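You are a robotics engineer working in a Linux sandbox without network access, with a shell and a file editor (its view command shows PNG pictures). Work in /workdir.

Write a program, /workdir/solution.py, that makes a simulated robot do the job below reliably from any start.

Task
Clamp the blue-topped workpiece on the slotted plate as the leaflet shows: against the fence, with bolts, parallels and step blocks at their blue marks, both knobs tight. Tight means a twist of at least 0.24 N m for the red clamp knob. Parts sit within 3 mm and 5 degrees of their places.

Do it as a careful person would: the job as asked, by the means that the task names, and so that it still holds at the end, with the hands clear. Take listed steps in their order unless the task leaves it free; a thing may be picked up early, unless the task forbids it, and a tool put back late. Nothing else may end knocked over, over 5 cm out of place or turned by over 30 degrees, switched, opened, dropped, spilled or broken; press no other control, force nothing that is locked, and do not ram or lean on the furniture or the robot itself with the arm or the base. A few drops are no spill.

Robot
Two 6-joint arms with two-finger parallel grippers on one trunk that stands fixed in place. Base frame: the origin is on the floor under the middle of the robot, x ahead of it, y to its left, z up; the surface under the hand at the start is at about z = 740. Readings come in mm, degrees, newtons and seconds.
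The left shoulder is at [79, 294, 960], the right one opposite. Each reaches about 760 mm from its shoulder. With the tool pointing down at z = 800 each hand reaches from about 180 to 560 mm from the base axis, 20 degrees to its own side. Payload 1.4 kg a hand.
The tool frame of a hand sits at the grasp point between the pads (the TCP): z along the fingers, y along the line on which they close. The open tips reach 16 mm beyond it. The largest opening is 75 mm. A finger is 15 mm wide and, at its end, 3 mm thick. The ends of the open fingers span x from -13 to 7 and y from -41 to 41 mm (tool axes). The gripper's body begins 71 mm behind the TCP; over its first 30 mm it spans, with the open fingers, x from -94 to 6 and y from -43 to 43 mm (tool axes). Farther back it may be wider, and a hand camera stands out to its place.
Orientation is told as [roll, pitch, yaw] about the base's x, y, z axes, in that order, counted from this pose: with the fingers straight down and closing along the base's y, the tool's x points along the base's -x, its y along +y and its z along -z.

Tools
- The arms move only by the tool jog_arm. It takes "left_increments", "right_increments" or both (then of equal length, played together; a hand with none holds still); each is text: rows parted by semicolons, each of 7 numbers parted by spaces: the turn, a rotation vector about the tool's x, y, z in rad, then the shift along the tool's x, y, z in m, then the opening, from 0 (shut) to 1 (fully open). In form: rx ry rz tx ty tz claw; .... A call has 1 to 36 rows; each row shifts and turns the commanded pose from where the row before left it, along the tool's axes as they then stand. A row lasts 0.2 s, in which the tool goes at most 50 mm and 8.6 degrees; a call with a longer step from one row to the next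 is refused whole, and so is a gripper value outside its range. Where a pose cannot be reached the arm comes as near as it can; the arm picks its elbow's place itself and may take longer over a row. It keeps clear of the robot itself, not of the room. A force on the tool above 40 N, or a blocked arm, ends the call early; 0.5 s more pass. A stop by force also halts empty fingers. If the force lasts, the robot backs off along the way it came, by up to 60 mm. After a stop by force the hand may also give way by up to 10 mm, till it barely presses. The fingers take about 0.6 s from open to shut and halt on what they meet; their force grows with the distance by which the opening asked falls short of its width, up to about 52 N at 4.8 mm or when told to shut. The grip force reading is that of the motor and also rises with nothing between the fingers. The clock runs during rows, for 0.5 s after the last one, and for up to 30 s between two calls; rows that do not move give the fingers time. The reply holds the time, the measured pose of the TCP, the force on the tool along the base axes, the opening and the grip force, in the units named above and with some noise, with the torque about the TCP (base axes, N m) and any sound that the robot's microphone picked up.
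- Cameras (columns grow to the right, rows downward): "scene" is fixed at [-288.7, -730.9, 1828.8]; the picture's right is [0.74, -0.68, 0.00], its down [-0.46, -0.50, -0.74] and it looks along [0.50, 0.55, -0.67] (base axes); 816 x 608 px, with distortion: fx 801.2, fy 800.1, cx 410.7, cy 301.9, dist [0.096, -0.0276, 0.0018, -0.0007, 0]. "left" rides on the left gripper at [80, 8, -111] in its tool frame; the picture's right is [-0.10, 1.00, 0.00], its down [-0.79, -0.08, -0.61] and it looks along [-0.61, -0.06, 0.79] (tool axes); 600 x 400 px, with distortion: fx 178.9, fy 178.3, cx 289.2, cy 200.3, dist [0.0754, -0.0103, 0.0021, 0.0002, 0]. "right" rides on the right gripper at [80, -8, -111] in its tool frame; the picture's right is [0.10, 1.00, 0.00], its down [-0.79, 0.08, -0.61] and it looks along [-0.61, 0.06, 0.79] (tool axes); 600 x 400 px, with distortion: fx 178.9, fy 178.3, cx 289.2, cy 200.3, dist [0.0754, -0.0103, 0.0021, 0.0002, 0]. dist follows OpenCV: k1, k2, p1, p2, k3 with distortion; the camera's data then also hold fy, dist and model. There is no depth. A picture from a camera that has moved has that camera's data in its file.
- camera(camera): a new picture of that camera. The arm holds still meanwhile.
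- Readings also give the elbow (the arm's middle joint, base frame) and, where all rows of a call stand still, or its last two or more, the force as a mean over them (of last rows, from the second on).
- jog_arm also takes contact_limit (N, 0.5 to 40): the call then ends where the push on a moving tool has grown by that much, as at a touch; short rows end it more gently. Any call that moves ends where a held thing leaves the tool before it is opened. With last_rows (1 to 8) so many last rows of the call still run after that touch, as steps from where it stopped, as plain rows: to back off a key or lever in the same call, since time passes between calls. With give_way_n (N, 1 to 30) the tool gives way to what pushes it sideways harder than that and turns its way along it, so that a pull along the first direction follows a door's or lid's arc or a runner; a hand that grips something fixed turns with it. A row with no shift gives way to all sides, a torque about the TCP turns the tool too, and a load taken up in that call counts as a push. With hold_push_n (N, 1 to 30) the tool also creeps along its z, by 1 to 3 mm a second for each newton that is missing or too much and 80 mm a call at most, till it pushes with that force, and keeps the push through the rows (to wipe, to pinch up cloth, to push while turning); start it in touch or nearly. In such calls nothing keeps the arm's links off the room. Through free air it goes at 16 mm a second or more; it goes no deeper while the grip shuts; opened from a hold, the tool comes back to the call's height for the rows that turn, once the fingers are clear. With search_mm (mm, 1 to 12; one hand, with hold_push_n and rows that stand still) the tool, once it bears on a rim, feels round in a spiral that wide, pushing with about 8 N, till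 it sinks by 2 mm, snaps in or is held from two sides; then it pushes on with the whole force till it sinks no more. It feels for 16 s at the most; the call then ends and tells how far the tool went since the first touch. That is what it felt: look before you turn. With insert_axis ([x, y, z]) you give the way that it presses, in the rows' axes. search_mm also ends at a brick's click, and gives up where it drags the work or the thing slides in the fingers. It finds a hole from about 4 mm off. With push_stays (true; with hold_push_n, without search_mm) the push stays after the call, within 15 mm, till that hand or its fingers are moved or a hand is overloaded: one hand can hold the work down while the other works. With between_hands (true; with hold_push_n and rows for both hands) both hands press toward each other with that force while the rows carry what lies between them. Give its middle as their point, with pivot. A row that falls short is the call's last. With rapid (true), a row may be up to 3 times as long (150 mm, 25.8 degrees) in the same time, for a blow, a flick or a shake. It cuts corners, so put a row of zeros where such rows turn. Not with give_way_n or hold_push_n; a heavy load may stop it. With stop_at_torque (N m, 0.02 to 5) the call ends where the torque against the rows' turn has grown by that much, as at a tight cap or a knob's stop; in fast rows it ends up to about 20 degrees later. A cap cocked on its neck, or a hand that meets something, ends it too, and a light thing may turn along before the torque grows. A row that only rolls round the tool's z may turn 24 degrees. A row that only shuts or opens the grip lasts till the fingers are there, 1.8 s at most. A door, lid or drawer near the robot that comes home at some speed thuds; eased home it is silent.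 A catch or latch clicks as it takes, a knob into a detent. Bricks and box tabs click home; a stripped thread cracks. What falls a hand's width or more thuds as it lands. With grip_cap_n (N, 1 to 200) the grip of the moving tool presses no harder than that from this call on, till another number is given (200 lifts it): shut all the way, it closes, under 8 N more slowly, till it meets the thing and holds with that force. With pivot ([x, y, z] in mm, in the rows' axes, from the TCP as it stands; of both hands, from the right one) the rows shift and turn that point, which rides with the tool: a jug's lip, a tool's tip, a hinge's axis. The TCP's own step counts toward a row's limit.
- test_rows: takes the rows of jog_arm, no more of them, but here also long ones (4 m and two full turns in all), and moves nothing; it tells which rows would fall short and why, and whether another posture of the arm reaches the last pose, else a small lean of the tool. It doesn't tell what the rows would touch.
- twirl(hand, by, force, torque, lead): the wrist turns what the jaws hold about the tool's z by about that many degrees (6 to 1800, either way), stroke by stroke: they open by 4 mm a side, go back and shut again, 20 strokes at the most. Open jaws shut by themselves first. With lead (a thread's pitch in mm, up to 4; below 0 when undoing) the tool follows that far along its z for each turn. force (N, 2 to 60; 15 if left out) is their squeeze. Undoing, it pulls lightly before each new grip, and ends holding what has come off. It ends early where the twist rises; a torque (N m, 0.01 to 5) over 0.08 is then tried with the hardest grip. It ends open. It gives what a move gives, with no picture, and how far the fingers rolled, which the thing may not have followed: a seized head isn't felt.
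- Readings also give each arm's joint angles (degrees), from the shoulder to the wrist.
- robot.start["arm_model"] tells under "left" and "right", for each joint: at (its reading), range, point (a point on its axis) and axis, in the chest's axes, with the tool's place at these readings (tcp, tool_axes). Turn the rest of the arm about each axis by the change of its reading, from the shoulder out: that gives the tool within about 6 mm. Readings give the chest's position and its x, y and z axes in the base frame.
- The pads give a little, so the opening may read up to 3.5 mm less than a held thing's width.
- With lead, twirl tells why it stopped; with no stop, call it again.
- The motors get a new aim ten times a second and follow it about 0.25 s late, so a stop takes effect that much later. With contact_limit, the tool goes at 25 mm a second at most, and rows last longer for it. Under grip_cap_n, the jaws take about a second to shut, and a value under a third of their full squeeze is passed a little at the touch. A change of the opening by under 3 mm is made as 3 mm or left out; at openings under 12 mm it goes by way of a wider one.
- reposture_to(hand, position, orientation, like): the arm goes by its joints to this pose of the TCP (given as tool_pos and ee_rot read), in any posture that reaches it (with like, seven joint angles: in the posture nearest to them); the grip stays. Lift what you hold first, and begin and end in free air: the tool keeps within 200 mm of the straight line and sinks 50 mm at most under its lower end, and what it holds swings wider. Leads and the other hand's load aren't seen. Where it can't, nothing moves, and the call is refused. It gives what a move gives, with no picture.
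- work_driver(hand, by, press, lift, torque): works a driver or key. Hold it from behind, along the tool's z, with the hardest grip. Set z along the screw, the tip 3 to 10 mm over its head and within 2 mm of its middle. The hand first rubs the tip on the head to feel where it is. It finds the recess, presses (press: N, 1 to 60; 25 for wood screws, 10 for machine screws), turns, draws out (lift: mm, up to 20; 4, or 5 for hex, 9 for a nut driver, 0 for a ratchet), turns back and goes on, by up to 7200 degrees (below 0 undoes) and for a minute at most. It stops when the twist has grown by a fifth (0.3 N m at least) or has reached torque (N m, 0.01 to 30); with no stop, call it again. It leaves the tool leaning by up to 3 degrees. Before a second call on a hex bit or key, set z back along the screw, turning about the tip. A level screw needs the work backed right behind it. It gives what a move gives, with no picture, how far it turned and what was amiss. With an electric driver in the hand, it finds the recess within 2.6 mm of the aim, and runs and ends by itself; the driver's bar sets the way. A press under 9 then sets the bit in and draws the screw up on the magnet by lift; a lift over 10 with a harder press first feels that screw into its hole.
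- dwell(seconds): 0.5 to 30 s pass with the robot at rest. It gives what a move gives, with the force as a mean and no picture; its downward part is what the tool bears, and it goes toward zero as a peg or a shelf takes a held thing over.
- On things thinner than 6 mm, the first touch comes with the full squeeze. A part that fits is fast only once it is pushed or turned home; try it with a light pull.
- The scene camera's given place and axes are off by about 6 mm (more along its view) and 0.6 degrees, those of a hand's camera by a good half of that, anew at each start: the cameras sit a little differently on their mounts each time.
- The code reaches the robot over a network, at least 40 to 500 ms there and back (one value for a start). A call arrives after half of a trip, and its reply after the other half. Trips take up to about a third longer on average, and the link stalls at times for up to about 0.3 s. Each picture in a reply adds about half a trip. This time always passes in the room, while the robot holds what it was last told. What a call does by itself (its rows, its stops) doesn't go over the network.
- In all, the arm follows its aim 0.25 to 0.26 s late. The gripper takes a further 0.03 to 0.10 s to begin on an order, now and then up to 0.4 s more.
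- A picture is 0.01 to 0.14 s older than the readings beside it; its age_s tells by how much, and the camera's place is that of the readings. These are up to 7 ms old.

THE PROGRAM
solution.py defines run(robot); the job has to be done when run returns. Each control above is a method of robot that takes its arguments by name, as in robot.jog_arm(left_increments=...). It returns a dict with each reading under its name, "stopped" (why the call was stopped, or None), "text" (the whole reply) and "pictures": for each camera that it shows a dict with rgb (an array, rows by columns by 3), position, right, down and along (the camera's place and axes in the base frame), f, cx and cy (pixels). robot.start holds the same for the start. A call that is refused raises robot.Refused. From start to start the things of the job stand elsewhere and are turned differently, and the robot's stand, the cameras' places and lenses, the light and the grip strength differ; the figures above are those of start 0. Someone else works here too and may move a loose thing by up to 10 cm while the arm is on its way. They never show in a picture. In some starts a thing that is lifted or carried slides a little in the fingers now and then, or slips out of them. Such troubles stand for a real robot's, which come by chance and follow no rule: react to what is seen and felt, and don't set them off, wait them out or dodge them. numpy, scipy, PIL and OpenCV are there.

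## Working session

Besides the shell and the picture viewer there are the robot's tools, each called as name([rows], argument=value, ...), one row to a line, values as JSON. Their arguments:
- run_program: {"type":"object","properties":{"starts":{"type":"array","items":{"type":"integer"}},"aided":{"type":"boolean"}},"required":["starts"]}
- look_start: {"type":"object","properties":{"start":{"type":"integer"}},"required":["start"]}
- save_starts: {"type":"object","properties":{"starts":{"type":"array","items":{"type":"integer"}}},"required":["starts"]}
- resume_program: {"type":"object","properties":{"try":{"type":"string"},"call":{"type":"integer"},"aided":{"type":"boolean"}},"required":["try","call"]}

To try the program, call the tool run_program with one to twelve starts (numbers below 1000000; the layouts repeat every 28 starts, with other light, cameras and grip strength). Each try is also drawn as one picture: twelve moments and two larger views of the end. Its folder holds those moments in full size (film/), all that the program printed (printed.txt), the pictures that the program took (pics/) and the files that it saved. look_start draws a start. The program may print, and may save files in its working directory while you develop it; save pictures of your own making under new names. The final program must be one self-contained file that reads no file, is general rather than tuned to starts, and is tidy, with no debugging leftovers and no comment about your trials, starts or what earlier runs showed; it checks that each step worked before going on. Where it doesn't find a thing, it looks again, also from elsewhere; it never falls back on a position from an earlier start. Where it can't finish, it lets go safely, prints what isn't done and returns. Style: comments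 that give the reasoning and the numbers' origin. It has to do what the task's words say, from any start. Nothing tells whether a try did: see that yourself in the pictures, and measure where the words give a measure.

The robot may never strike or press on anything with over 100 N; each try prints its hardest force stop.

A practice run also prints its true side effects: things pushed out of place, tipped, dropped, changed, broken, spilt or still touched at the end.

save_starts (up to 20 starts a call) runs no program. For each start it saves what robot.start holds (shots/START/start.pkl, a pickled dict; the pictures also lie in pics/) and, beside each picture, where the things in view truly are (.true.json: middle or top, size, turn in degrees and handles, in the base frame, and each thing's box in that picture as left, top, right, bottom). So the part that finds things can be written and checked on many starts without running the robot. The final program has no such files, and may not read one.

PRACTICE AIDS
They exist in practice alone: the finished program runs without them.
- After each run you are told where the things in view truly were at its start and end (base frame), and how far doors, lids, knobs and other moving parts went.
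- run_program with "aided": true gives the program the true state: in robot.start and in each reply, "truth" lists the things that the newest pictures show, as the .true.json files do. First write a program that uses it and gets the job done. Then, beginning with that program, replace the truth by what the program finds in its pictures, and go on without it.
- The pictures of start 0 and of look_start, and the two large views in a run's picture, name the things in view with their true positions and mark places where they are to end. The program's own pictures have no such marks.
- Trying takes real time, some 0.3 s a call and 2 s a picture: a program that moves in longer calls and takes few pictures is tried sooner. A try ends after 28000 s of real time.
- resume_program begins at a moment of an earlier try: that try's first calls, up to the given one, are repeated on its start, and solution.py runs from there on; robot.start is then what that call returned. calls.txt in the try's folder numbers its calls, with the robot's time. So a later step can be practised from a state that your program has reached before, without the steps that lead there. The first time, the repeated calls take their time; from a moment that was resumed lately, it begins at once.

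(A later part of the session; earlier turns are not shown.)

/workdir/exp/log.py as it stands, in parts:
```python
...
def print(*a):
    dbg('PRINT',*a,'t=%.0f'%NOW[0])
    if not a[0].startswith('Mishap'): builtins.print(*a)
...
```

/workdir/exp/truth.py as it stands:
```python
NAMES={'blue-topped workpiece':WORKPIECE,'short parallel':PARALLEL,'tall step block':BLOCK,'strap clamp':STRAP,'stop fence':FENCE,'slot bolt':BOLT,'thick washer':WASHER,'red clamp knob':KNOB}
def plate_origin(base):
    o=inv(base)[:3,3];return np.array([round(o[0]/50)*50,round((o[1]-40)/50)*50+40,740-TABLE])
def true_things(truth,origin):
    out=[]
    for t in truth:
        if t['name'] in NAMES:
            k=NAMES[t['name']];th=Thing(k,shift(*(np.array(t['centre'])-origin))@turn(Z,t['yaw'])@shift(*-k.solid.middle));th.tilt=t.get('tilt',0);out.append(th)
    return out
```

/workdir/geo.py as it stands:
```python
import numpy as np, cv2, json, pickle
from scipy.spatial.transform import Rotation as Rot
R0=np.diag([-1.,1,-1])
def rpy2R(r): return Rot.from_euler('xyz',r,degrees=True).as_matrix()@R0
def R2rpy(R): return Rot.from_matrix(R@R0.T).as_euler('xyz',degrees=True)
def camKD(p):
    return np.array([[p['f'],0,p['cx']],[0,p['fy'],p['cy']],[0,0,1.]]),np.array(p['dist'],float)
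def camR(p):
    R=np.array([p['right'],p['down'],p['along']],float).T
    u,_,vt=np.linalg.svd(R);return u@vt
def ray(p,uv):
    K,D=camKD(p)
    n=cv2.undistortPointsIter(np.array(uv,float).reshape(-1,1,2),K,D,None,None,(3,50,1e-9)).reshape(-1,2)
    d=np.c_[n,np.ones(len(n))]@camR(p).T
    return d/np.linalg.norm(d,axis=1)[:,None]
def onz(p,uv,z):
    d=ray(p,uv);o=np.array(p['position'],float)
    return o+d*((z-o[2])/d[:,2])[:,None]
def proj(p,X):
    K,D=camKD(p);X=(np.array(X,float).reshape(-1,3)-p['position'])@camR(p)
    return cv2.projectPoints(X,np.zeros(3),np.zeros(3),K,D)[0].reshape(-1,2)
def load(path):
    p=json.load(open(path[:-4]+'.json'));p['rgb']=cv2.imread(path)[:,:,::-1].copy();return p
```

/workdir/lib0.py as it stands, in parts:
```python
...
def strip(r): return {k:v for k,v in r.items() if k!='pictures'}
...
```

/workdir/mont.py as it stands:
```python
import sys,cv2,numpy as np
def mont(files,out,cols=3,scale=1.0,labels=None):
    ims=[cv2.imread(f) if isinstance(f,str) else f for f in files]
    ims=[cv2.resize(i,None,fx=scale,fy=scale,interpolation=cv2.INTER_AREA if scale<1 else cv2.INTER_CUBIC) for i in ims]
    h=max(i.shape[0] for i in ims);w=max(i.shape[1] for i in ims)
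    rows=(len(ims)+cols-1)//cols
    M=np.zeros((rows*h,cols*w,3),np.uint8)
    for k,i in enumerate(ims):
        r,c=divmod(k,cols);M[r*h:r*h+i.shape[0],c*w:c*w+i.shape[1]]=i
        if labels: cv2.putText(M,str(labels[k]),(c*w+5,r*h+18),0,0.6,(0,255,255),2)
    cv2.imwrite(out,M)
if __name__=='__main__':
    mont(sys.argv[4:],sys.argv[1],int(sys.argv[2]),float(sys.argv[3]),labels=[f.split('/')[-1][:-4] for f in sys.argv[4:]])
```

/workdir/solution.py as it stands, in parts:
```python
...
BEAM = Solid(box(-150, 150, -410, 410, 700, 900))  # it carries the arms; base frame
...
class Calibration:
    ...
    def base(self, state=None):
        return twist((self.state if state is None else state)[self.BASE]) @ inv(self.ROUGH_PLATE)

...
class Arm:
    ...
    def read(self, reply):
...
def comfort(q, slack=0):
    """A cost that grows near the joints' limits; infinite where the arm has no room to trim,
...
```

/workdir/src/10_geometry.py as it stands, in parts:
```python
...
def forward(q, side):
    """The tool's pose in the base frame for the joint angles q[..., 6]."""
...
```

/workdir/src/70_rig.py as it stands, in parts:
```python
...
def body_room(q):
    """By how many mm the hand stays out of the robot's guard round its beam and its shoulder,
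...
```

```bash
cd /workdir && cat src/87_* src/90_*; cat exp/log.py; cat dev.py t_plan.py
```

```text
# ---------------------------------------------------------------- winding a knob tight

class Winder:
    """Turns a knob stroke by stroke about the place where it has to end.

    The tool's z lies beside the wrist's axis and is read some degrees wrong, so the strokes are
    made with the whole, calibrated arm. A grip that closes along the slot also draws the loose
    bolt back to its mark.
    """

    # In N m over the free-running reading. The first is half as much again as is asked for; a
    # weak grip slips on the lobes before that, and then a lasting twist of the second will do.
    TIGHT, FIRM = 0.37, 0.28
    OPENING = 48.0  # the lobes span 32 mm
    PITCH = 1.25
    MOST_TURNS = 12  # five take up the play; many more mean that something is wrong

    def __init__(self, handler, knob, goal):
        self.handler, self.knob, self.axis = handler, knob, goal[:3, 3]
        seated = raised(goal, 1.5) @ turn(Z, heading_of(knob.pose))
        relief, options = handler.bench.relief([knob]), []
        for stroke in (180, 135, 90, 45):  # the lobes repeat every 45 degrees
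            moves = [about(self.axis, turn(Z, -angle)) for angle in range(45, stroke + 1, 45)]
            for closing, toll in ((Y, 0), (None, 1.5)):
                stop = Stop(handler.rig, KNOB, seated @ KNOB.symmetry, relief, moves, 15, toll, closing)
                move = Move(stop, stop)
                options.append((move.cost + 300 / stroke, stroke, move))
        _, self.stroke, self.move = min(options, key=lambda option: option[0])
        self.arm, self.home = self.move.feasible().arm, self.move.start @ inv(self.move.hold)
        self.idle = {}  # for each angle of the stroke the least torque: the arm's own friction
        # Friction leads the hand astray by up to 4 mm, and the loose bolt with it, but much the
        # same way in each stroke. So each stroke corrects the next.
        self.marks = np.arange(0, self.stroke + 1, 22.5)
        self.corrections = np.zeros((3, len(self.marks)))
        self.step, self.firm_steps = 22.5, 0

    def tool(self, angle):
        return about(self.axis, turn(Z, -angle)) @ self.home

    def swing(self, start, end, free=False, corrected=False):
        angles = np.linspace(start, end, int(np.ceil(abs(end - start) / 7.5)) + 1)[1:]
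        tools = self.tool(angles)
        tools[:, :3, 3] += corrected * np.array([np.interp(angles, self.marks, row)
                                                 for row in self.corrections]).T
        self.arm.follow(self.arm.joints(tools), 40, free)

    def twist_felt(self, angle):
        torque = self.arm.reply[self.arm.name + "_wrist_torque"][Z]
        mark = np.ceil(angle / 45)
        self.idle[mark] = min(self.idle.get(mark, 0.15), max(torque, 0.06))
        return torque - self.idle[mark]

    def wind(self):
        """One stroke; returns whether the knob is tight."""
        angle = 0
        while angle < self.stroke:
            step = min(self.step, self.stroke - angle)
            self.swing(angle, angle + step, corrected=True)
            angle += step
            felt = self.twist_felt(angle)
            self.firm_steps += felt > self.FIRM
            if felt > self.TIGHT or self.firm_steps > 9:
                return True
            if felt > 0.2:  # it grows by about 0.15 N m in 45 degrees
                self.step = 15
            miss = self.arm.miss(self.tool(angle), Handler.PAD_MIDDLE)[:3]
            self.corrections[:, self.marks == angle] += 0.5 * miss[:, None]
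            self.corrections = self.corrections.clip(-4, 4)
        return False

    def let_go(self, turned):
        knob, arm = self.knob, self.arm
        height = max(knob.pose[Z, 3] - self.PITCH * turned / 360, self.axis[Z])
        knob.pose = shift(*self.axis[:2], height) @ turn(Z, heading_of(arm.tool @ self.move.hold))
        arm.relax()
        arm.grip(self.OPENING)

    def tighten(self, back):
        """Wind the knob tight, after undoing it by `back` degrees."""
        handler, arm, knob = self.handler, self.arm, self.knob
        handler.straddle(knob, self.move)
        for _ in range(back // self.stroke):
            self.swing(0, self.stroke, free=True)
            handler.close(knob, self.move)
            self.swing(self.stroke, 0)
            self.let_go(-self.stroke)
        for _ in range(self.MOST_TURNS * 360 // self.stroke):
            arm.settle(self.home, [0.9, 0.7, 2, 1.5, 1.5, 3], handler.PAD_MIDDLE)
            handler.close(knob, self.move)
            tight = self.wind()
            self.let_go(self.stroke)
            if tight:
                break
            self.swing(self.stroke, 0, free=True)
            arm.synchronise()
            handler.rig.snap(arm)
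        else:
            raise Mishap("a knob does not get tight")
        handler.lift(arm)
        handler.scout.review([knob], height=1.5)


# ---------------------------------------------------------------- the job

def lengthwise(x, y, z, end=1):
    """A pose on the plate with the part's x along the slots, pointing to the plate's `end`."""
    return shift(x, y, z) @ turn(Z, 90 * end)


def nearest(poses, pose):
    return poses[norm(untwist(inv(pose) @ poses), axis=1).argmin()]


class Job:
    """The leaflet's steps. Heights follow from the parts' sizes, places from the blue marks."""

    # For each attempt at a step, in mm; the task allows 3, and measuring errs by up to 0.5.
    SLACKS = (1.8, 1.8, 2.0, 2.0, 2.2, 2.2, 2.4, 2.4, 2.6, 2.6)
    # A washer will follow its bolt. A block is aimed 0.7 mm outward, to leave its strap room.
    EXTRA_SLACK = {WASHER: 1.5, BLOCK: -0.4}
    # The workpiece with the fence behind it, as one thing to be pinched.
    PAIR = Kind("workpiece", WORKPIECE.solid, None, None, turns(1), [],
                [Pinch(shift(y=-7), 64, (-9, 9, 2, 12))])

    def __init__(self, robot):
        self.rig = Rig(robot)
        self.bench, self.scout = self.rig.bench, Scout(self.rig)
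        self.handler = Handler(self.rig, self.scout)
        self.placed = {}  # (kind, end of the plate) -> thing

    def fetch(self, thing, pose, **wishes):
        """Take a thing up for a pose; returns the arm and the pose's equal that suits the grasp."""
        kind = thing.kind
        move = self.handler.fetch(thing, lambda: Stop(self.rig, kind, pose @ kind.symmetry,
                                                      self.bench.relief([thing]), **wishes))
        return move.arm, move.end

    def take_in_place(self, thing, goal, **wishes):
        """Grip a part that has only to be shifted; returns the same as `fetch`."""
        kind = thing.kind
        stop = Stop(self.rig, kind, thing.pose @ kind.symmetry, self.bench.relief([thing]),
                    [shift(*kind.middle(goal) - thing.middle)], **wishes)
        move = Move(stop, stop).feasible()
        self.handler.grasp(thing, move)
        return move.arm, nearest(goal @ kind.symmetry, move.start)

    def stand(self, thing, goal):
        """Stand a part on the plate or on the parallels, coming down well clear of the fence."""
        if thing.nearly_placed():
            arm, pose = self.take_in_place(thing, goal, tilt=30)
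        else:
            arm, pose = self.fetch(thing, goal, tilt=30)
            self.handler.carry(arm, shift(-4) @ pose)
            arm.line(shift(-4, 0, 9) @ pose @ inv(arm.hold), 5)
        self.handler.put(arm, pose)
        self.handler.release(arm, pose)

    def enter_slot(self, thing, goal):
        """Stand a bolt in the end pocket and work its head under the slot's lips."""
        handler, way = self.handler, -LAND_END - 11 - goal[Y, 3]
        arm, pose = self.fetch(thing, goal, tilt=30, closing=Y,
                               moves=[shift(y=y) for y in np.linspace(way - 5, 0, 5)[:-1]])
        mouth = shift(y=way) @ pose
        handler.carry(arm, shift(y=-5) @ mouth)
        handler.push(arm, shift(0, -5, 6) @ mouth)
        for aside in (0, 0, 0.7, -0.7, 1.4, -1.4):  # the head has 0.6 mm of play to each side
            handler.touch_down(arm, shift(aside, -1.8) @ mouth, 0.35)
            if handler.push(arm, shift(aside, 12, -2) @ mouth)[Y] < 9:
                return arm, pose
            handler.push(arm, shift(y=-6) @ mouth)
        raise Mishap("a bolt would not enter the slot")

    def slide_in(self, thing, goal):
        """Bring a bolt to its mark. Gripped, it would tilt the soft wrist and wedge in the slot,
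        so one open finger, leaning back, pushes it along with its very tip."""
        handler = self.handler
        if thing.pose is not None and in_slot(BOLT, thing.pose):
            self.scout.review([thing], 4)
            arm, pose = self.take_in_place(thing, goal, closing=Y)
        else:
            arm, pose = self.enter_slot(thing, goal)
        tool = pose @ inv(arm.hold)
        tool = raised(tool, 3 - (tool[Z] @ HAND_OUTLINE[:2].T).min())
        way = (arm.tool - tool)[Y, 3]
        ahead = -np.sign(way) * 6  # at this opening the bolt trails the hand's middle by 6 mm
        arm.grip(20)
        arm.load, thing.pose = None, shift(y=way) @ pose
        leaning = about(goal[:3, 3] * [1, 1, 0], turn(X, 0.8 * ahead)) @ tool
        for y in np.linspace(way, ahead, int(abs(way) / 15) + 2):
            arm.line(shift(y=y) @ leaning, 5)
            lag = arm.miss(shift(y=y) @ leaning, handler.PAD_MIDDLE)[Y]
            thing.pose = shift(y=y - lag - ahead) @ pose
            if abs(lag) > 10:
                raise Mishap("a bolt sticks in the slot")
        arm.line(tool, 4)
        self.rig.snap(arm)
        arm.settle(tool, [1.5, 0.5, 2, 1, 1.5, 2], handler.PAD_MIDDLE)
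        for opening in (6, 20):  # closing centres it
            arm.grip(opening)
        handler.lift(arm)
        thing.pose = pose
        handler.track(thing, arm, 1.5, 0.15)

    def plug_in(self, thing, goal):
        """Set the fence's pins into their holes."""
        arm, pose = self.fetch(thing, goal, tilt=30)
        self.handler.insert(arm, raised(pose, 10), 10)
        self.handler.lower(arm, pose)
        self.handler.release(arm, pose)

    def seat(self, thing, goal):
        """Stand the workpiece just short of the fence, then pinch the two together."""
        handler = self.handler
        self.stand(thing, shift(-1.8) @ goal)
        thing.pose = nearest(thing.pose @ WORKPIECE.symmetry, goal)
        stop = Stop(self.rig, self.PAIR, goal[None], self.bench.relief([thing]))
        move = Move(stop, stop).feasible()
        handler.straddle(thing, move)
        handler.close(thing, move)
        thing.pose = shift(y=thing.pose[Y, 3]) @ goal
        move.arm.grip(MAX_OPENING)
        handler.lift(move.arm)
        handler.track(thing, move.arm, 1.5, 0.15)

    def bolt_tip(self, goal):
        bolt = self.placed[BOLT, np.sign(goal[Y, 3])]
        self.scout.review([bolt])
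        return apply(bolt.pose, np.array([[0, 0, 78]]))[0]

    def lay_strap(self, thing, goal):
        """Lower a strap over its bolt, well clear of the block's top step, then back onto the
        step below."""
        handler, tip, end = self.handler, self.bolt_tip(goal), np.sign(goal[Y, 3])
        # Its heel keeps 2 mm off the top step, which begins 13.5 mm beyond the block's middle.
        excess = end * (goal[Y, 3] - self.placed[BLOCK, end].middle[Y]) + 35 + 2 - 13.5
        goal = shift(y=-end * np.clip(excess, 0, 1)) @ goal
        if thing.nearly_placed():
            arm, pose = self.take_in_place(thing, goal, tilt=25)
        else:
            arm, pose = self.fetch(thing, goal, tilt=25)
            inward = shift(tip[X], -3 * end) @ pose
            handler.insert(arm, raised(inward, tip[Z] - goal[Z, 3]), 12)
            handler.lower(arm, raised(inward, 7))
        handler.put(arm, shift(tip[X] / 2) @ pose)
        handler.release(arm, pose)

    def lay_washer(self, thing, goal):
        """Lower a washer over its bolt and let it drop the last bit, for the fingers' sake."""
        handler, tip = self.handler, self.bolt_tip(goal)
        arm, pose = self.fetch(thing, shift(*tip[:2], goal[Z, 3] + 4), tilt=25)
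        handler.insert(arm, raised(pose, tip[Z] - goal[Z, 3] - 4), 11)
        handler.release(arm, raised(pose, -4))

    def screw_on(self, knob, goal):
        """Set a knob on its bolt, down which it slides by 8 mm to the thread, and wind it tight."""
        handler = self.handler
        if not knob.near_goal():
            arm, pose = self.fetch(knob, shift(*self.bolt_tip(goal)), tilt=20)
            handler.insert(arm, pose, 8)
            handler.let_go(arm, raised(pose, -8))
            handler.track(knob, arm, 0.8, 0.5)
        # If it has been tightened off its mark, two turns back set the bolt free again.
        Winder(handler, knob, goal).tighten(back=720 * (knob.pose[Z, 3] < goal[Z, 3] + 1))

    def steps(self):
        for end in (1, -1):
            yield BOLT, end, lengthwise(0, end * BOLT_Y, SLOT_FLOOR), self.slide_in
        yield FENCE, 0, lengthwise(FENCE_X, 0, -10), self.plug_in
        for end in (-1, 1):
            yield PARALLEL, end, lengthwise(-12.2, end * PARALLEL_Y, 0), self.stand
        yield WORKPIECE, 0, lengthwise(0, 0, 16), self.seat
        for end in (-1, 1):
            yield BLOCK, end, lengthwise(0, end * 78.2, 0, end), self.stand
        for end in (-1, 1):
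            yield STRAP, end, lengthwise(0, end * 55, 36, end), self.lay_strap
        for end in (-1, 1):
            yield WASHER, end, shift(*self.placed[BOLT, end].pose[:2, 3], 46), self.lay_washer
        for end in (-1, 1):
            yield KNOB, end, shift(0, end * BOLT_Y, 50), self.screw_on

    def is_done(self, thing, slack):
        """Whether a thing that was let go in a mishap has come to rest in its place anyway."""
        if thing.kind in (WORKPIECE, KNOB) or not thing.near_goal():
            return False  # these two take more than placing
        self.scout.locate(thing)
        return thing.error() < slack

    def do(self, kind, end, goal, skill):
        """Carry out one step, and again after a mishap, each time with a little more slack."""
        free = [t for t in self.bench.things if t.kind is kind and t not in self.placed.values()]
        thing = min(free, key=lambda t: np.inf if t.pose is None else norm(t.middle - goal[:3, 3]))
        thing.goal = goal
        for attempt, slack in enumerate(np.add(self.SLACKS, self.EXTRA_SLACK.get(kind, 0))):
            try:
                if attempt:
                    self.handler.recover()
                if not (attempt and self.is_done(thing, slack)):
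                    skill(thing, goal)
                if thing.error() > 1:
                    self.scout.review([thing])
                if thing.error() > slack:
                    raise Mishap(f"a {kind.name} is {thing.error():.1f} mm off its place")
                self.placed[kind, end] = thing
                return
            except Mishap as mishap:
                print(f"Mishap: {mishap}.")
        raise Mishap(f"a {kind.name} could not be put in its place")
< truncated lines 310-330 >
...       print(f"Stopping: {mishap}.")
        self.handler.withdraw()
        self.report()


def run(robot):
    Job(robot).run()
import pickle, builtins, time as _time, traceback, functools
_f=open('dbg.txt','w')
np.set_printoptions(precision=2,suppress=True,linewidth=220)
def dbg(*a): builtins.print(*a,file=_f,flush=True)
SNAPS=[];_n=[0];TRUTH={};CALLS=[0];NOW=[0.]
class Spy:
    """counts calls, keeps truth"""
    def __init__(s,r): s._r=r;s.start=r.start;s.Refused=r.Refused;s._note(r.start)
    def _note(s,rep):
        NOW[0]=rep.get('time_s',NOW[0])
        if rep.get('truth'): TRUTH['last']=rep['truth']
        for t in rep.get('truth') or []: TRUTH[t['name'],tuple(t['centre'])]=t
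    def __getattr__(s,n):
        if n.startswith('_'): raise AttributeError(n)
        f=getattr(s._r,n)
        def g(**kw):
            CALLS[0]+=1;rep=f(**kw);s._note(rep);return rep
        return g
_pic=Arm.picture
def _picture(self):
    _n[0]+=1;return _pic(self)
Arm.picture=_picture
_snap=Rig.snap
def _snapw(self,arm,**kw):
    v=_snap(self,arm,**kw);v.n=_n[0]
    SNAPS.append(dict(n=_n[0],call=CALLS[0],name=arm.name,pose=v.pose,tool=arm.tool,opening=arm.opening,base=arm.model.base(),q=arm.q,play=arm.play,locked=v.locked,hold=arm.hold,brown=arm.brown.copy(),load=arm.load and arm.load.kind.name,things=[(t.kind.name,t.pose) for t in self.bench.things],fixtures={n:self.bench.fixtures.get(s) for n,s in(('board',BOARD),('leaflet',LEAFLET))},truth=TRUTH.get('last')))
    dbg('    snap',_n[0],arm.name[0],'t=%.0f'%NOW[0],'plate n=%d s=%.2f'%(v.plate.count,v.plate.support),untwist(v.plate.pose).round(1) if v.locked else 'UNLOCKED')
    return v
Rig.snap=_snapw
def dump(**kw): pickle.dump(dict(snaps=SNAPS,truth=[v for k,v in TRUTH.items() if k!='last'],**kw),open('log.pkl','wb'))
_send=Arm.send
def _sendw(self,commands,**kw):
    try: _send(self,commands,**kw)
    except Mishap as e: dbg('  !! MISHAP',e,self.q);raise
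    extra=[l for l in self.reply['text'].split('\n') if not l.startswith(('left_','right_','time_s','chest','left joints allow','right joints allow')) and l.strip()]
    if extra or abs(self.q-commands[-1]).max()>4: dbg('  !! send',self.name,(self.q-commands[-1]),self.q,extra,self.reply[self.name+'_force'],'t=%.0f'%NOW[0])
Arm.send=_sendw
def P6(p): return 'None' if p is None else '(%.1f %.1f %.1f yaw %.1f tilt %.1f)'%(*p[:3,3],np.degrees(np.arctan2(p[1,0],p[0,0])),np.degrees(np.arccos(np.clip(p[2,2],-1,1))))
def vs_truth(rig,thing,pose=None):
    pose=thing.pose if pose is None else pose
    if pose is None or 'last' not in TRUTH: return ''
    T=[t for t in true_things(TRUTH['last'],plate_origin(rig.arms[0].model.base())) if t.kind is thing.kind]
    if not T: return 'truth?'
    m=thing.kind.middle(pose);t=min(T,key=lambda t:norm(t.middle-m))
    return 'err %s yaw %.0f%s'%((m-t.middle).round(1),thing.kind.gap(t.pose,pose)[5],' T%d'%t.tilt if t.tilt else '')
_sightings=Scout.sightings
def _sightingsw(self,views,kind,*a,**k):
    S=_sightings(self,views,kind,*a,**k);dbg('   sightings',kind.name,[v.n for v in views][-3:],' | '.join('%.2f+%.2f %s'%(s.contrast,s.fit.support,s.middle.round()) for s in S[:4]));return S
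Scout.sightings=_sightingsw
_inspect=Scout.inspect
def _inspectw(self,t,*a):
    _inspect(self,t,*a);dbg('  inspect',t.kind.name,P6(t.pose),vs_truth(self.rig,t),'cpu %.0f'%_time.process_time())
Scout.inspect=_inspectw
LOGQ=[]
def _wrap(cls,name,after,before=None):
    f=getattr(cls,name)
    def g(self,*a,**k):
        if before: before(self,*a,**k)
        r=f(self,*a,**k);after(self,r,*a,**k);return r
    setattr(cls,name,g)
_wrap(Arm,'send',lambda s,r,*a,**k:LOGQ.append((NOW[0],s.side,*s.command,*s.q,*s.reply[s.name+'_force'],*s.reply[s.name+'_wrist_torque'],s.opening,s.reply[s.name+'_gripper_force'],*s.bias,*s.lead)))
SYNC=[]
_wrap(Arm,'synchronise',lambda s,r:SYNC.append((NOW[0],s.side,*s.command,*s._q0,*s.q)),lambda s:setattr(s,'_q0',s.q))
_c0=[0]
def _b(s,*a,**k): _c0[0]=CALLS[0]
_wrap(Arm,'settle',lambda s,r,goal,slack,point,*a,**k:dbg('     settle',CALLS[0]-_c0[0],s.miss(goal,point),a),_b)
_wrap(Arm,'grip',lambda s,r,o:dbg('     grip %.1f -> %.1f'%(o,s.opening)))
def _tb(s,t,*a,**k): s._p=t.pose
_wrap(Handler,'track',lambda s,r,t,*a:dbg('   track',t.kind.name,P6(t.pose),'moved',t.kind.gap(s._p,t.pose).round(1),vs_truth(s.rig,t)),_tb)
_S=Sighting.__init__
def _Sw(self,views,*a,**k):
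    _S(self,views,*a,**k)
    if len(views)==1 and sys._getframe(1).f_code.co_name=='track': dbg('     sight c=%.2f s=%.2f n=%d'%(self.contrast,self.fit.support,self.fit.count))
import sys
Sighting.__init__=_Sw
_wrap(Handler,'fit_load',lambda s,f,arm,v,*sp:(lambda g:dbg('     load s=%.2f n=%d'%(f.support,f.count),untwist(inv(arm.tool)@f.pose@inv(arm.hold)).round(1),'d2=%.0f'%(g@f.information@g)))(untwist(inv(arm.tool@arm.hold)@f.pose)))
_wrap(Handler,'see_load',lambda s,r,arm,**k:dbg('   see_load','SLID' if r else '',P6(arm.tool@arm.hold),vs_truth(s.rig,arm.load,arm.tool@arm.hold)))
_wrap(Handler,'feel_load',lambda s,r,arm,pose,*a,**k:dbg('  feel_load',P6(arm.tool@arm.hold),vs_truth(s.rig,arm.load,arm.tool@arm.hold)))
_wrap(Handler,'approach',lambda s,r,arm,pose,*a,**k:dbg('  approach ->%.1f'%s.height(arm,pose),P6(arm.tool@arm.hold),'F',arm.reply[arm.name+'_force']))
def _pk(s,t,m):
    tl=m.start@inv(m.hold);dbg(' pick',t.kind.name,m.arm.name,'cost %.1f w %.0f'%(m.cost,m.width),'tilt %.0f'%np.degrees(np.arccos(-tl[2,2])),'q',m.arm.joints(tl).round(),'hold',untwist(m.hold).round(),'to',P6(m.end))
_wrap(Handler,'straddle',lambda *a:None,_pk)
_wrap(Handler,'push',lambda s,r,arm,*a,**k:dbg('  push short',r.round(1),P6(arm.tool@arm.hold)))
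_wrap(Scout,'review',lambda s,r,T,*a,**k:[dbg('  review',t.kind.name,P6(t.pose),vs_truth(s.rig,t)) for t in T])
_wrap(Job,'do',lambda s,r,kind,end,*a:dbg('DONE',kind.name,end,P6(s.placed[kind,end].pose),'call',CALLS[0],'t=%.0f cpu %.0f'%(NOW[0],_time.process_time())),lambda s,kind,end,*a:dbg('STEP',kind.name,end))
_wrap(Handler,'touch_down',lambda s,r,arm,pose,*a:dbg('  touch_down off %.1f'%r,P6(arm.tool@arm.hold),'aim',P6(pose)))
_wrap(Winder,'swing',lambda s,r,a,b,free=False,corrected=False:free or dbg('   wind %d'%b,'miss',s.arm.miss(s.tool(b),Handler.PAD_MIDDLE).round(1),'F',s.arm.reply[s.arm.name+'_force'],'T',s.arm.reply[s.arm.name+'_wrist_torque'],'w',s.arm.opening))
def print(*a):
    dbg('PRINT',*a,'t=%.0f'%NOW[0])
    if not a[0].startswith('Mishap'): builtins.print(*a)
CHECK={};RESUME=None
FIX=dict(plate=PLATE,board=BOARD,leaflet=LEAFLET,beam=BEAM,tall=TALL_ZONE,lz=LEAFLET_ZONE);FIXN={v:k for k,v in FIX.items()}
def save_state(job,name):
    b=job.bench
    CHECK[name]=dict(call=CALLS[0],n=_n[0],arms=[dict({k:v for k,v in vars(a).items() if k in('q','play','command','lead','bias','claw','brown','width')},state=a.model.state,cov=a.model.covariance) for a in job.rig.arms],
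      things=[t.pose for t in b.things],placed={(k.name,e):b.things.index(t) for (k,e),t in job.placed.items()},litter=np.packbits(b.litter),fixtures={FIXN[s]:p for s,p in b.fixtures.items() if s in FIXN},zones={FIXN[s]:p for s,p in b.zones.items() if s in FIXN})
    CHECK[name]=pickle.loads(pickle.dumps(CHECK[name]));pickle.dump(CHECK,open('check.pkl','wb'))
def load_state(job,S):
    b=job.bench;K={k.name:k for k in Bench.PARTS}
    for a,s in zip(job.rig.arms,S['arms']):
        a.model.state=s.pop('state');a.model.covariance=s.pop('cov');vars(a).update(s)
    for t,p in zip(b.things,S['things']): t.pose=p
    job.placed.update({(K[k],e):b.things[i] for (k,e),i in S['placed'].items()})
    b.litter=np.unpackbits(S['litter'])[:b.litter.size].reshape(b.litter.shape)>0
    b.fixtures={FIX[k]:p for k,p in S['fixtures'].items()};b.zones={FIX[k]:p for k,p in S['zones'].items()};b.begun=True;CALLS[0]=S['call']
_do=Job.do
def _dow(self,kind,end,*a):
    if (kind,end) in self.placed: self.placed[kind,end].goal=a[0];return
    save_state(self,'%s%d'%(kind.name,end));_do(self,kind,end,*a);save_state(self,'last')
Job.do=_dow
def run(robot):
    job=Job(Spy(robot))
    if RESUME: load_state(job,pickle.loads(RESUME));job.scout.survey=lambda:None
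    try: job.run()
    except Exception: dbg(traceback.format_exc());builtins.print(traceback.format_exc()[-100:])
    finally: dump(q=np.array(LOGQ),sync=np.array(SYNC))
import glob,pickle,json,time,sys
exec(compile(''.join(open(f).read() for f in sorted(glob.glob('/workdir/src/*.py'))),'src','exec'))
from geo import load
from mont import mont
np.set_printoptions(precision=2,suppress=True,linewidth=200)
def draw(view,items,crop=None,k=4,others=(),raw=False):
    """items: [(shape,pose)]; returns BGR crop around the first item"""
    P=[]
    for shape,pose in items:
        rows,out=shape.edges(apply(inv(pose),view.eye[None])[0]);p=apply(pose,rows[:,:3]);s=view.sees(p,others);P.append((view.project(p[s]),out[s]))
    if crop is None or np.isscalar(crop):
        u=P[0][0] if len(P[0][0]) else np.array([[300,200.]]);c=(u.min(0)+u.max(0))/2;r=crop or max(30,(u.max(0)-u.min(0)).max()/2+12)
        k=k if crop else 200/r;crop=(c[0]-r,c[1]-r,c[0]+r,c[1]+r)
    M=np.array([[k,0,-crop[0]*k],[0,k,-crop[1]*k]],float)
    im=cv2.warpAffine(view.rgb,M,(int((crop[2]-crop[0])*k),int((crop[3]-crop[1])*k)),flags=cv2.INTER_CUBIC).clip(0,255)
    im=(255*(im/255)**.75).astype('u1')[:,:,::-1].copy()
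    if not raw:
      for u,out in P:
        for x,o in zip(u*k+M[:,2],out): cv2.circle(im,tuple(int(v*16) for v in x),12,(0,255,0) if o else (0,255,255),-1,cv2.LINE_AA,4)
    return im
def runviews(run):
    L=pickle.load(open(f'/workdir/runs/{run}/log.pkl','rb'))
    files=sorted((f for f in glob.glob(f'/workdir/runs/{run}/pics/*.png') if not f.split('/')[-1].startswith('000_')),key=lambda f:int(f.split('/')[-1].split('_')[0]))
    S={s['n']:s for s in L['snaps']}
    def get(n):
        s=S[n];v=View(load(files[n-1]),s['pose'],hand_blockers(s['tool'],s['opening']),s.get('brown',0));v.n=n;v.info=s;v.file=files[n-1];return v
    return L,get
def zoom(v,p,half,out=400,up=True):
    """virtual upright pinhole view centred on world point p, covering +-half mm"""
    z=unit(p-v.eye);x=unit(np.cross(z,[0,0,1.]));y=np.cross(z,x);g=(np.arange(out)-out/2+.5)/out*2*half
    P=p+g[None,:,None]*x+g[:,None,None]*y
    im=cv2.remap(v.rgb,v.project(P).astype('f4'),None,cv2.INTER_CUBIC).clip(0,255)
    def to(Q):
        d=Q-v.eye;d=d/(d@z)[:,None]*((p-v.eye)@z);return np.c_[d@x,d@y]/(2*half)*out+out/2-.5
    return (255*(im/255)**.75).astype('u1')[:,:,::-1].copy(),to
def over(v,p,half,items,out=400,others=()):
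    im,to=zoom(v,p,half,out)
    for shape,pose in items:
        rows,o=shape.edges(apply(inv(pose),v.eye[None])[0]);P=apply(pose,rows[:,:3]);s=v.sees(P,others)
        for x,k in zip(to(P[s]),o[s]): cv2.circle(im,tuple(int(a*16) for a in x),14,(0,255,0) if k else (0,255,255),-1,cv2.LINE_AA,4)
    return im
def plane(v,o,ex,ey,rx,ry,k=10,tick=5):
    """rectify onto the plane o+a*ex+b*ey (b up), with ticks"""
    a=np.arange(rx[0],rx[1],1/k)+.5/k;b=np.arange(ry[1],ry[0],-1/k)-.5/k
    P=np.array(o,float)+a[None,:,None]*np.array(ex,float)+b[:,None,None]*np.array(ey,float)
    im=cv2.remap(v.rgb,v.project(P).astype('f4'),None,cv2.INTER_CUBIC).clip(0,255)
    im=(255*(im/255)**.6).astype('u1')[:,:,::-1].copy()
    for x in np.arange(np.ceil(rx[0]/tick)*tick,rx[1],tick):
        for y in np.arange(np.ceil(ry[0]/tick)*tick,ry[1],tick):
            c=(int((x-rx[0])*k),int((ry[1]-y)*k));cv2.drawMarker(im,c,(0,255,255) if x and y else (0,0,255),cv2.MARKER_CROSS,5,1)
        if x%(2*tick)==0: cv2.putText(im,'%g'%x,(int((x-rx[0])*k)-6,im.shape[0]-3),0,.4,(0,255,0),1)
    for y in np.arange(np.ceil(ry[0]/tick)*tick,ry[1],tick): cv2.putText(im,'%g'%y,(0,int((ry[1]-y)*k)+4),0,.4,(0,255,0),1)
    return im

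KIND={k.name:k for k in Bench.PARTS}
def tile(ims,cols,name='tmp/t.png'):
    h=max(i.shape[0] for i in ims);w=max(i.shape[1] for i in ims);rows=-(-len(ims)//cols);o=np.zeros((rows*h,cols*w,3),'u1')
    for k,i in enumerate(ims): o[k//cols*h:k//cols*h+i.shape[0],k%cols*w:k%cols*w+i.shape[1]]=i
    cv2.imwrite('/workdir/'+name,o)
def label(im,t): cv2.putText(im,str(t),(4,14),0,.5,(255,255,0),1);return im
def full(v): return label((255*(v.rgb/255)**.75).astype('u1')[:,:,::-1].copy(),v.n)
from dev import *
import types
exec(open('/workdir/exp/truth.py').read())
ORG=pickle.load(open('/workdir/tmp/origins.pkl','rb'));ORG.update({1:(450,90),2:(450,40),4:(400,90),15:(450,-10),17:(450,-10),18:(450,-110),25:(500,-60)})
def fake(s):
    d=pickle.load(open(f'shots/{s}/start.pkl','rb'));rig=Rig(types.SimpleNamespace(start=d))
    th={}
    for c in('scene','left','right'):
        for t in json.load(open(f'shots/{s}/pics/000_{c}.true.json'))['things']: th[t['name'],tuple(t['centre'])]=t
    o=np.array([*ORG[s],740-TABLE]);b=rig.bench
    for a in rig.arms: a.model.state[:3]=Calibration.ROUGH_PLATE[:3,3]-o
    b.things=[t for t in true_things(th.values(),o) if t.middle[1]<400]
    for t in b.things:
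        if t.tilt>170: t.pose=shift(*t.middle)@turn(X,180)@shift(*-t.kind.solid.middle)
        elif t.tilt: t.pose=shift(*t.middle)@t.pose@inv(shift(*t.pose[:3,3]))@inv(t.pose)@shift(*t.pose[:3,3])@np.eye(4) if 0 else shift(*t.middle)@(shift(*-t.pose[:3,3])@t.pose)@turn(X,t.tilt)@shift(*-t.kind.solid.middle)
    B=[t for t in b.things if t.kind is BOLT]
    b.fixtures[BOARD]=shift(*(B[0].pose[:3,3]+B[1].pose[:3,3])/2)@(shift(*-B[0].pose[:3,3])@B[0].pose)@turn(Z,90)@shift(-110,0,-8)
    b.fixtures[LEAFLET]=shift(213,0,TABLE);b.zones={BEAM:rig.arms[0].model.base()}
    return rig
def tilt(t): return np.degrees(np.arccos(-t[2,2]))
def head(t): return np.degrees(np.arctan2(-t[0,1],t[1,1]))
if __name__=='__main__':
    G=[(BOLT,shift(0,43,SLOT_FLOOR)@turn(Z,90)),(BOLT,shift(0,-43,SLOT_FLOOR)@turn(Z,90)),(FENCE,shift(32,0,-10)@turn(Z,90))]
    G+=[(PARALLEL,shift(-11.5,20*s,0)@turn(Z,90)) for s in(-1,1)]+[(WORKPIECE,shift(0,0,16)@turn(Z,90))]
    for k,y,z in((BLOCK,78.3,0),(STRAP,54.3,36),(WASHER,43,46),(KNOB,43,64)): G+=[(k,shift(0,y*s,z)@turn(Z,90*s)) for s in(-1,1)]
    for s in map(int,sys.argv[1:]):
        rig=fake(s);out=[];t0=time.time()
        for k,g in G:
            T=[t for t in rig.bench.things if t.kind is k and t.goal is None]
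            if not T: continue
            t=T[0];t.goal=g;txt=k.name[:4]
            for n in range(4):
                moves=[shift(y=d) for d in np.linspace(-118-g[1,3],0,4)[:-1]] if k is BOLT else [g@turn(Z,-45)@inv(g),g@turn(Z,-90)@inv(g)] if k is KNOB else []
                target=Stop(rig,k,g@k.symmetry,rig.bench.relief([t]),moves,15 if k is KNOB else 40)
                try: m=plan(rig,t,target)
                except Mishap as e: txt+=' FAIL';break
                txt+=' %s%.1f[w%.0f %.0f>%.0f]'%(m.arm.name[0],m.cost,m.width,tilt(m.start@inv(m.hold)),tilt(m.end@inv(m.hold)))
                t.pose=m.end
                if m.target is target: break
            t.pose=g;out.append(txt)
        print(s,'%.0fs'%(time.time()-t0),' | '.join(out),flush=True)
```

```bash
cd /workdir && export OMP_NUM_THREADS=1 && sed -n '/^    def report/,$p' src/90_job.py && grep -n "BEAM" *.py exp/*.py | grep -v solution.py; python - <<'E'
import re
s=open('t_plan.py').read()
s=s.replace("b.zones={BEAM:rig.arms[0].model.base()}","b.zones={};b.fixtures[BEAM]=rig.arms[0].model.base()")
open('t_plan.py','w').write(s)
E
python - <<'E'
from dev import *
P=pickle.load(open('runs/034_start26/probe.pkl','rb'))
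print(len(P),P[0])
import collections
c=collections.Counter()
for side,q,text in P:
    q=np.array(q)
    ok=np.isfinite(comfort(q))
    ok3=np.isfinite(comfort(q,3))
    c[(text.strip()[:60] if isinstance(text,str) else text)[:25],bool(ok),bool(ok3)]+=1
for k,v in sorted(c.items()): print(k,v)
print(comfort(np.array([0,10,90,70,90,0.])),type(comfort(np.array([0,10,90,70,90,0.]))))
E
```

```text
    def report(self):
        faults = [f"{thing.kind.name} not placed" if thing not in self.placed.values()
                  else f"{thing.kind.name} {thing.error():.1f} mm off" for thing in self.bench.things
                  if thing not in self.placed.values() or thing.error() > 3]
        print("Not done: " + ", ".join(faults) + "." if faults else "The workpiece is clamped.")

    def run(self):
        try:
            self.scout.survey()
            for step in self.steps():
                self.do(*step)
            self.inspect()
        except Mishap as mishap:
            print(f"Stopping: {mishap}.")
        self.handler.withdraw()
        self.report()


def run(robot):
    Job(robot).run()
t_plan.py:18:    b.fixtures[LEAFLET]=shift(213,0,TABLE);b.zones={BEAM:rig.arms[0].model.base()}
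exp/log.py:92:FIX=dict(plate=PLATE,board=BOARD,leaflet=LEAFLET,beam=BEAM,tall=TALL_ZONE,lz=LEAFLET_ZONE);FIXN={v:k for k,v in FIX.items()}
exp/probe.py:14:            if P[:,0].min()>190 or BEAM.distance(P).min()<-25: continue
1200 (1, array([  1.47, -28.15, 160.2 ,   8.57, 123.74,  34.09]), 'every row is in reach')
('every row is in reach', False, False) 72
('every row is in reach', False, True) 67
('every row is in reach', True, True) 611
('left hand would fall shor', False, False) 297
('left hand would fall shor', False, True) 12
('left hand would fall shor', True, True) 46
('right hand would fall sho', False, False) 86
('right hand would fall sho', False, True) 5
('right hand would fall sho', True, True) 4
0.4444444444444444 <class 'numpy.ndarray'>
```

```bash
cd /workdir && export OMP_NUM_THREADS=1 && (timeout 550 python t_plan.py 26 20 & timeout 550 python t_plan.py 3 24; wait)
```

```text
26 13s bolt r1.2[w8 8>8] | bolt r1.2[w8 0>0] | fenc r1.6[w56 7>7] | para l4.9[w10 7>7] r3.3[w10 22>22] | para l3.2[w10 22>22] | work l2.1[w50 0>0] | step l1.4[w25 8>8] | step l2.4[w27 0>0] | stra l1.9[w24 8>8] | stra l1.7[w24 0>0] | wash r3.1[w22 0>0] | wash r3.2[w22 0>0] | knob l11.7[w30 8>8] l9.8[w30 53>38] l5.1[w30 15>26] r2.7[w30 42>8] | knob r1.9[w32 0>0]
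3 13s bolt r1.4[w8 7>7] | bolt r1.3[w8 8>8] | fenc r2.0[w14 15>15] | para r3.0[w10 22>22] | para l3.2[w10 22>22] | work l2.2[w50 0>0] | step l2.7[w25 15>15] | step l7.2[w25 30>30] l1.2[w25 0>0] | stra l2.1[w24 15>15] | stra l4.1[w24 23>23] l1.5[w24 0>0] | wash r3.2[w22 0>0] | wash r3.3[w22 0>0] | knob l11.3[w30 53>38] l5.2[w30 15>26] r2.8[w30 49>0] | knob r3.3[w30 8>8] l1.4[w30 0>0]
20 5s bolt r1.2[w8 8>8] | bolt r1.2[w8 0>0] | fenc r1.3[w56 0>0] | para r3.5[w10 22>22] | para l3.2[w10 22>22] | work r1.9[w50 0>0] | step r2.3[w25 8>8] | step l1.8[w25 0>0] | stra l2.8[w24 23>23] | stra l3.4[w24 8>8] r1.5[w24 0>0] | wash r3.0[w22 0>0] | wash r3.1[w22 0>0] | knob r1.3[w30 0>0] | knob r1.4[w30 12>0]
24 9s bolt r1.3[w8 8>8] | bolt r1.2[w8 8>8] | fenc r1.8[w14 7>7] | para l3.3[w10 22>22] | para l3.1[w10 22>22] | work l2.3[w50 0>0] | step l1.8[w25 15>15] | step l5.7[w25 30>30] l1.5[w25 0>0] | stra l2.0[w24 15>15] | stra l1.5[w24 0>0] | wash r3.1[w22 0>0] | wash r3.3[w22 0>0] | knob l11.3[w30 53>38] l5.2[w30 15>26] r2.8[w30 49>0] | knob r2.3[w30 7>7]
```

```bash
cd /workdir && export OMP_NUM_THREADS=1 && cat exp/probe.py; python - <<'E'
from dev import *
P=pickle.load(open('runs/034_start26/probe.pkl','rb'))
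n=0
for side,q,text in P:
    q=np.array(q)
    if np.isfinite(comfort(q)) and 'every row' not in text:
        n+=1
        if n%3==0: print(side,q.round(),forward(q,1)[:3,3].round(),body_room(q).round(),text[:260].replace('\n',' '))
E
```

```text
import pickle
def run(robot):
    rng=np.random.default_rng(0);out=[]
    for name in('left','right'):
        arm=Arm(robot,name)
        arm.follow([backward(shift(330,arm.side*130,965)@FINGERS_DOWN,arm.side)],34);arm.synchronise()
        poses,pairs=hand_poses(np.arange(-180,180,5),np.arange(-50,70,5))
        n=0
        while n<(900 if name=='left' else 300):
            T=poses[rng.integers(len(poses))].copy();T[:3,3]=rng.uniform([140,-200,745],[330,420,960])*[1,arm.side,1]
            q=backward(T,arm.side)
            if joint_room(q)<3 or q[2]<25: continue
            P=apply(T,BODY_SKIN)
            if P[:,0].min()>190 or BEAM.distance(P).min()<-25: continue
            n+=1
            st=arm.steps([arm.command,q])[0]
            row=' '.join('%.6f'%v for v in[*np.radians(st[3:]),*st[:3]/1000,1])
            try: t=robot.test_rows(**{name+'_increments':row})['text']
            except robot.Refused as e: t='REFUSED '+str(e)
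            out.append((arm.side,q,t))
        arm.follow([PARKED],34)
    pickle.dump(out,open('probe.pkl','wb'))
    for o in out[:6]: print(o[2][-300:])
1 [63. 44. 60. 75. 95. 78.] [ 241. -112.  909.] 75.0 left hand would fall short: row 1 (row 1: the arm would meet the other arm; short by 19.0 mm and 1.0 degrees; no clear posture reaches the last pose from here; it does with the tool turned by [-14.0, -4.0, -1.0] degrees about the base axes)
1 [68. 64. 38. 64. 97. 28.] [ 254. -190.  836.] 37.0 left hand would fall short: row 1 (row 1: the arm would meet the other arm; short by 134.0 mm and 17.0 degrees; another posture of the arm reaches the last pose)
1 [ 67.  45.  67.  66.  86. -58.] [ 255. -100.  868.] 36.0 left hand would fall short: row 1 (row 1: the arm would meet the other arm; short by 56.0 mm and 27.0 degrees; another posture of the arm reaches the last pose)
1 [60. 58. 49. 75. 85. 70.] [ 251. -136.  853.] 69.0 left hand would fall short: row 1 (row 1: the arm would meet the other arm; short by 61.0 mm and 2.0 degrees; no clear posture reaches the last pose from here; it does with the tool turned by [-29.0, -5.0, 3.0] degrees about the base axes)
1 [ 66.  55.  52.  77.  99. -68.] [305. -90. 872.] 61.0 left hand would fall short: row 1 (row 1: the arm would meet the other arm; short by 86.0 mm and 48.0 degrees; no clear posture reaches the last pose from here; it does with the tool turned by [11.0, -11.0, 0.0] degrees about the base axes)
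1 [ 66.  49.  67.  57. 119.  74.] [ 295. -127.  843.] 24.0 left hand would fall short: row 1 (row 1: the arm would meet the other arm; short by 62.0 mm and 7.0 degrees; no clear posture reaches the last pose from here; it does with the tool turned by [-13.0, -2.0, -8.0] degrees about the base axes)
1 [ 76.  44.  70.  71. 115. -78.] [268. -86. 895.] 34.0 left hand would fall short: row 1 (row 1: the arm would meet the other arm; short by 89.0 mm and 59.0 degrees; another posture of the arm reaches the last pose)
1 [  72.   -6.  115.   73.   85. -113.] [164.  69. 955.] 70.0 left hand would fall short: row 1 (row 1: joint 6 at its end (1 is at the shoulder); short by 97.0 mm and 95.0 degrees; another posture of the arm reaches the last pose)
1 [69. 58. 48. 76. 85. 69.] [ 181. -159.  856.] 8.0 left hand would fall short: row 1 (row 1: the arm would meet the other arm; short by 97.0 mm and 2.0 degrees; another posture of the arm reaches the last pose)
1 [ 78.  52.  61.  84. 132. -65.] [284. -71. 923.] 23.0 left hand would fall short: row 1 (row 1: joint 4 at its end (1 is at the shoulder); short by 155.0 mm and 112.0 degrees; another posture of the arm reaches the last pose)
1 [ 76.  45.  69.  66. 115. -89.] [ 279. -111.  896.] 37.0 left hand would fall short: row 1 (row 1: the arm would meet the other arm; short by 120.0 mm and 77.0 degrees; another posture of the arm reaches the last pose)
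1 [ 70.  55.  55.  58. 139.  75.] [ 326. -156.  866.] 7.0 left hand would fall short: row 1 (row 1: the arm would meet the other arm; short by 92.0 mm and 16.0 degrees; another posture of the arm reaches the last pose)
1 [ 64.  53.  67.  55. 104.  68.] [ 273. -131.  806.] 20.0 left hand would fall short: row 1 (row 1: the arm would meet the other arm; short by 62.0 mm and 3.0 degrees; no clear posture reaches the last pose from here; it does with the tool turned by [-14.0, -1.0, -4.0] degrees about the base axes)
1 [58. 54. 64. 54. 96. 38.] [ 304. -109.  810.] 55.0 left hand would fall short: row 1 (row 1: the arm would meet the other arm; short by 36.0 mm and 3.0 degrees; no clear posture reaches the last pose from here; it does with the tool turned by [-14.0, 5.0, -3.0] degrees about the base axes)
1 [ 92.   4. 122.  53. 115. -93.] [160.  19. 922.] 30.0 left hand would fall short: row 1 (row 1: joint 6 at its end (1 is at the shoulder); short by 114.0 mm and 95.0 degrees; another posture of the arm reaches the last pose)
-1 [ 88.  32.  90.  73. 138. -70.] [223. -39. 959.] 46.0 right hand would fall short: row 1 (row 1: joint 4 at its end (1 is at the shoulder); short by 139.0 mm and 116.0 degrees; another posture of the arm reaches the last pose)
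```

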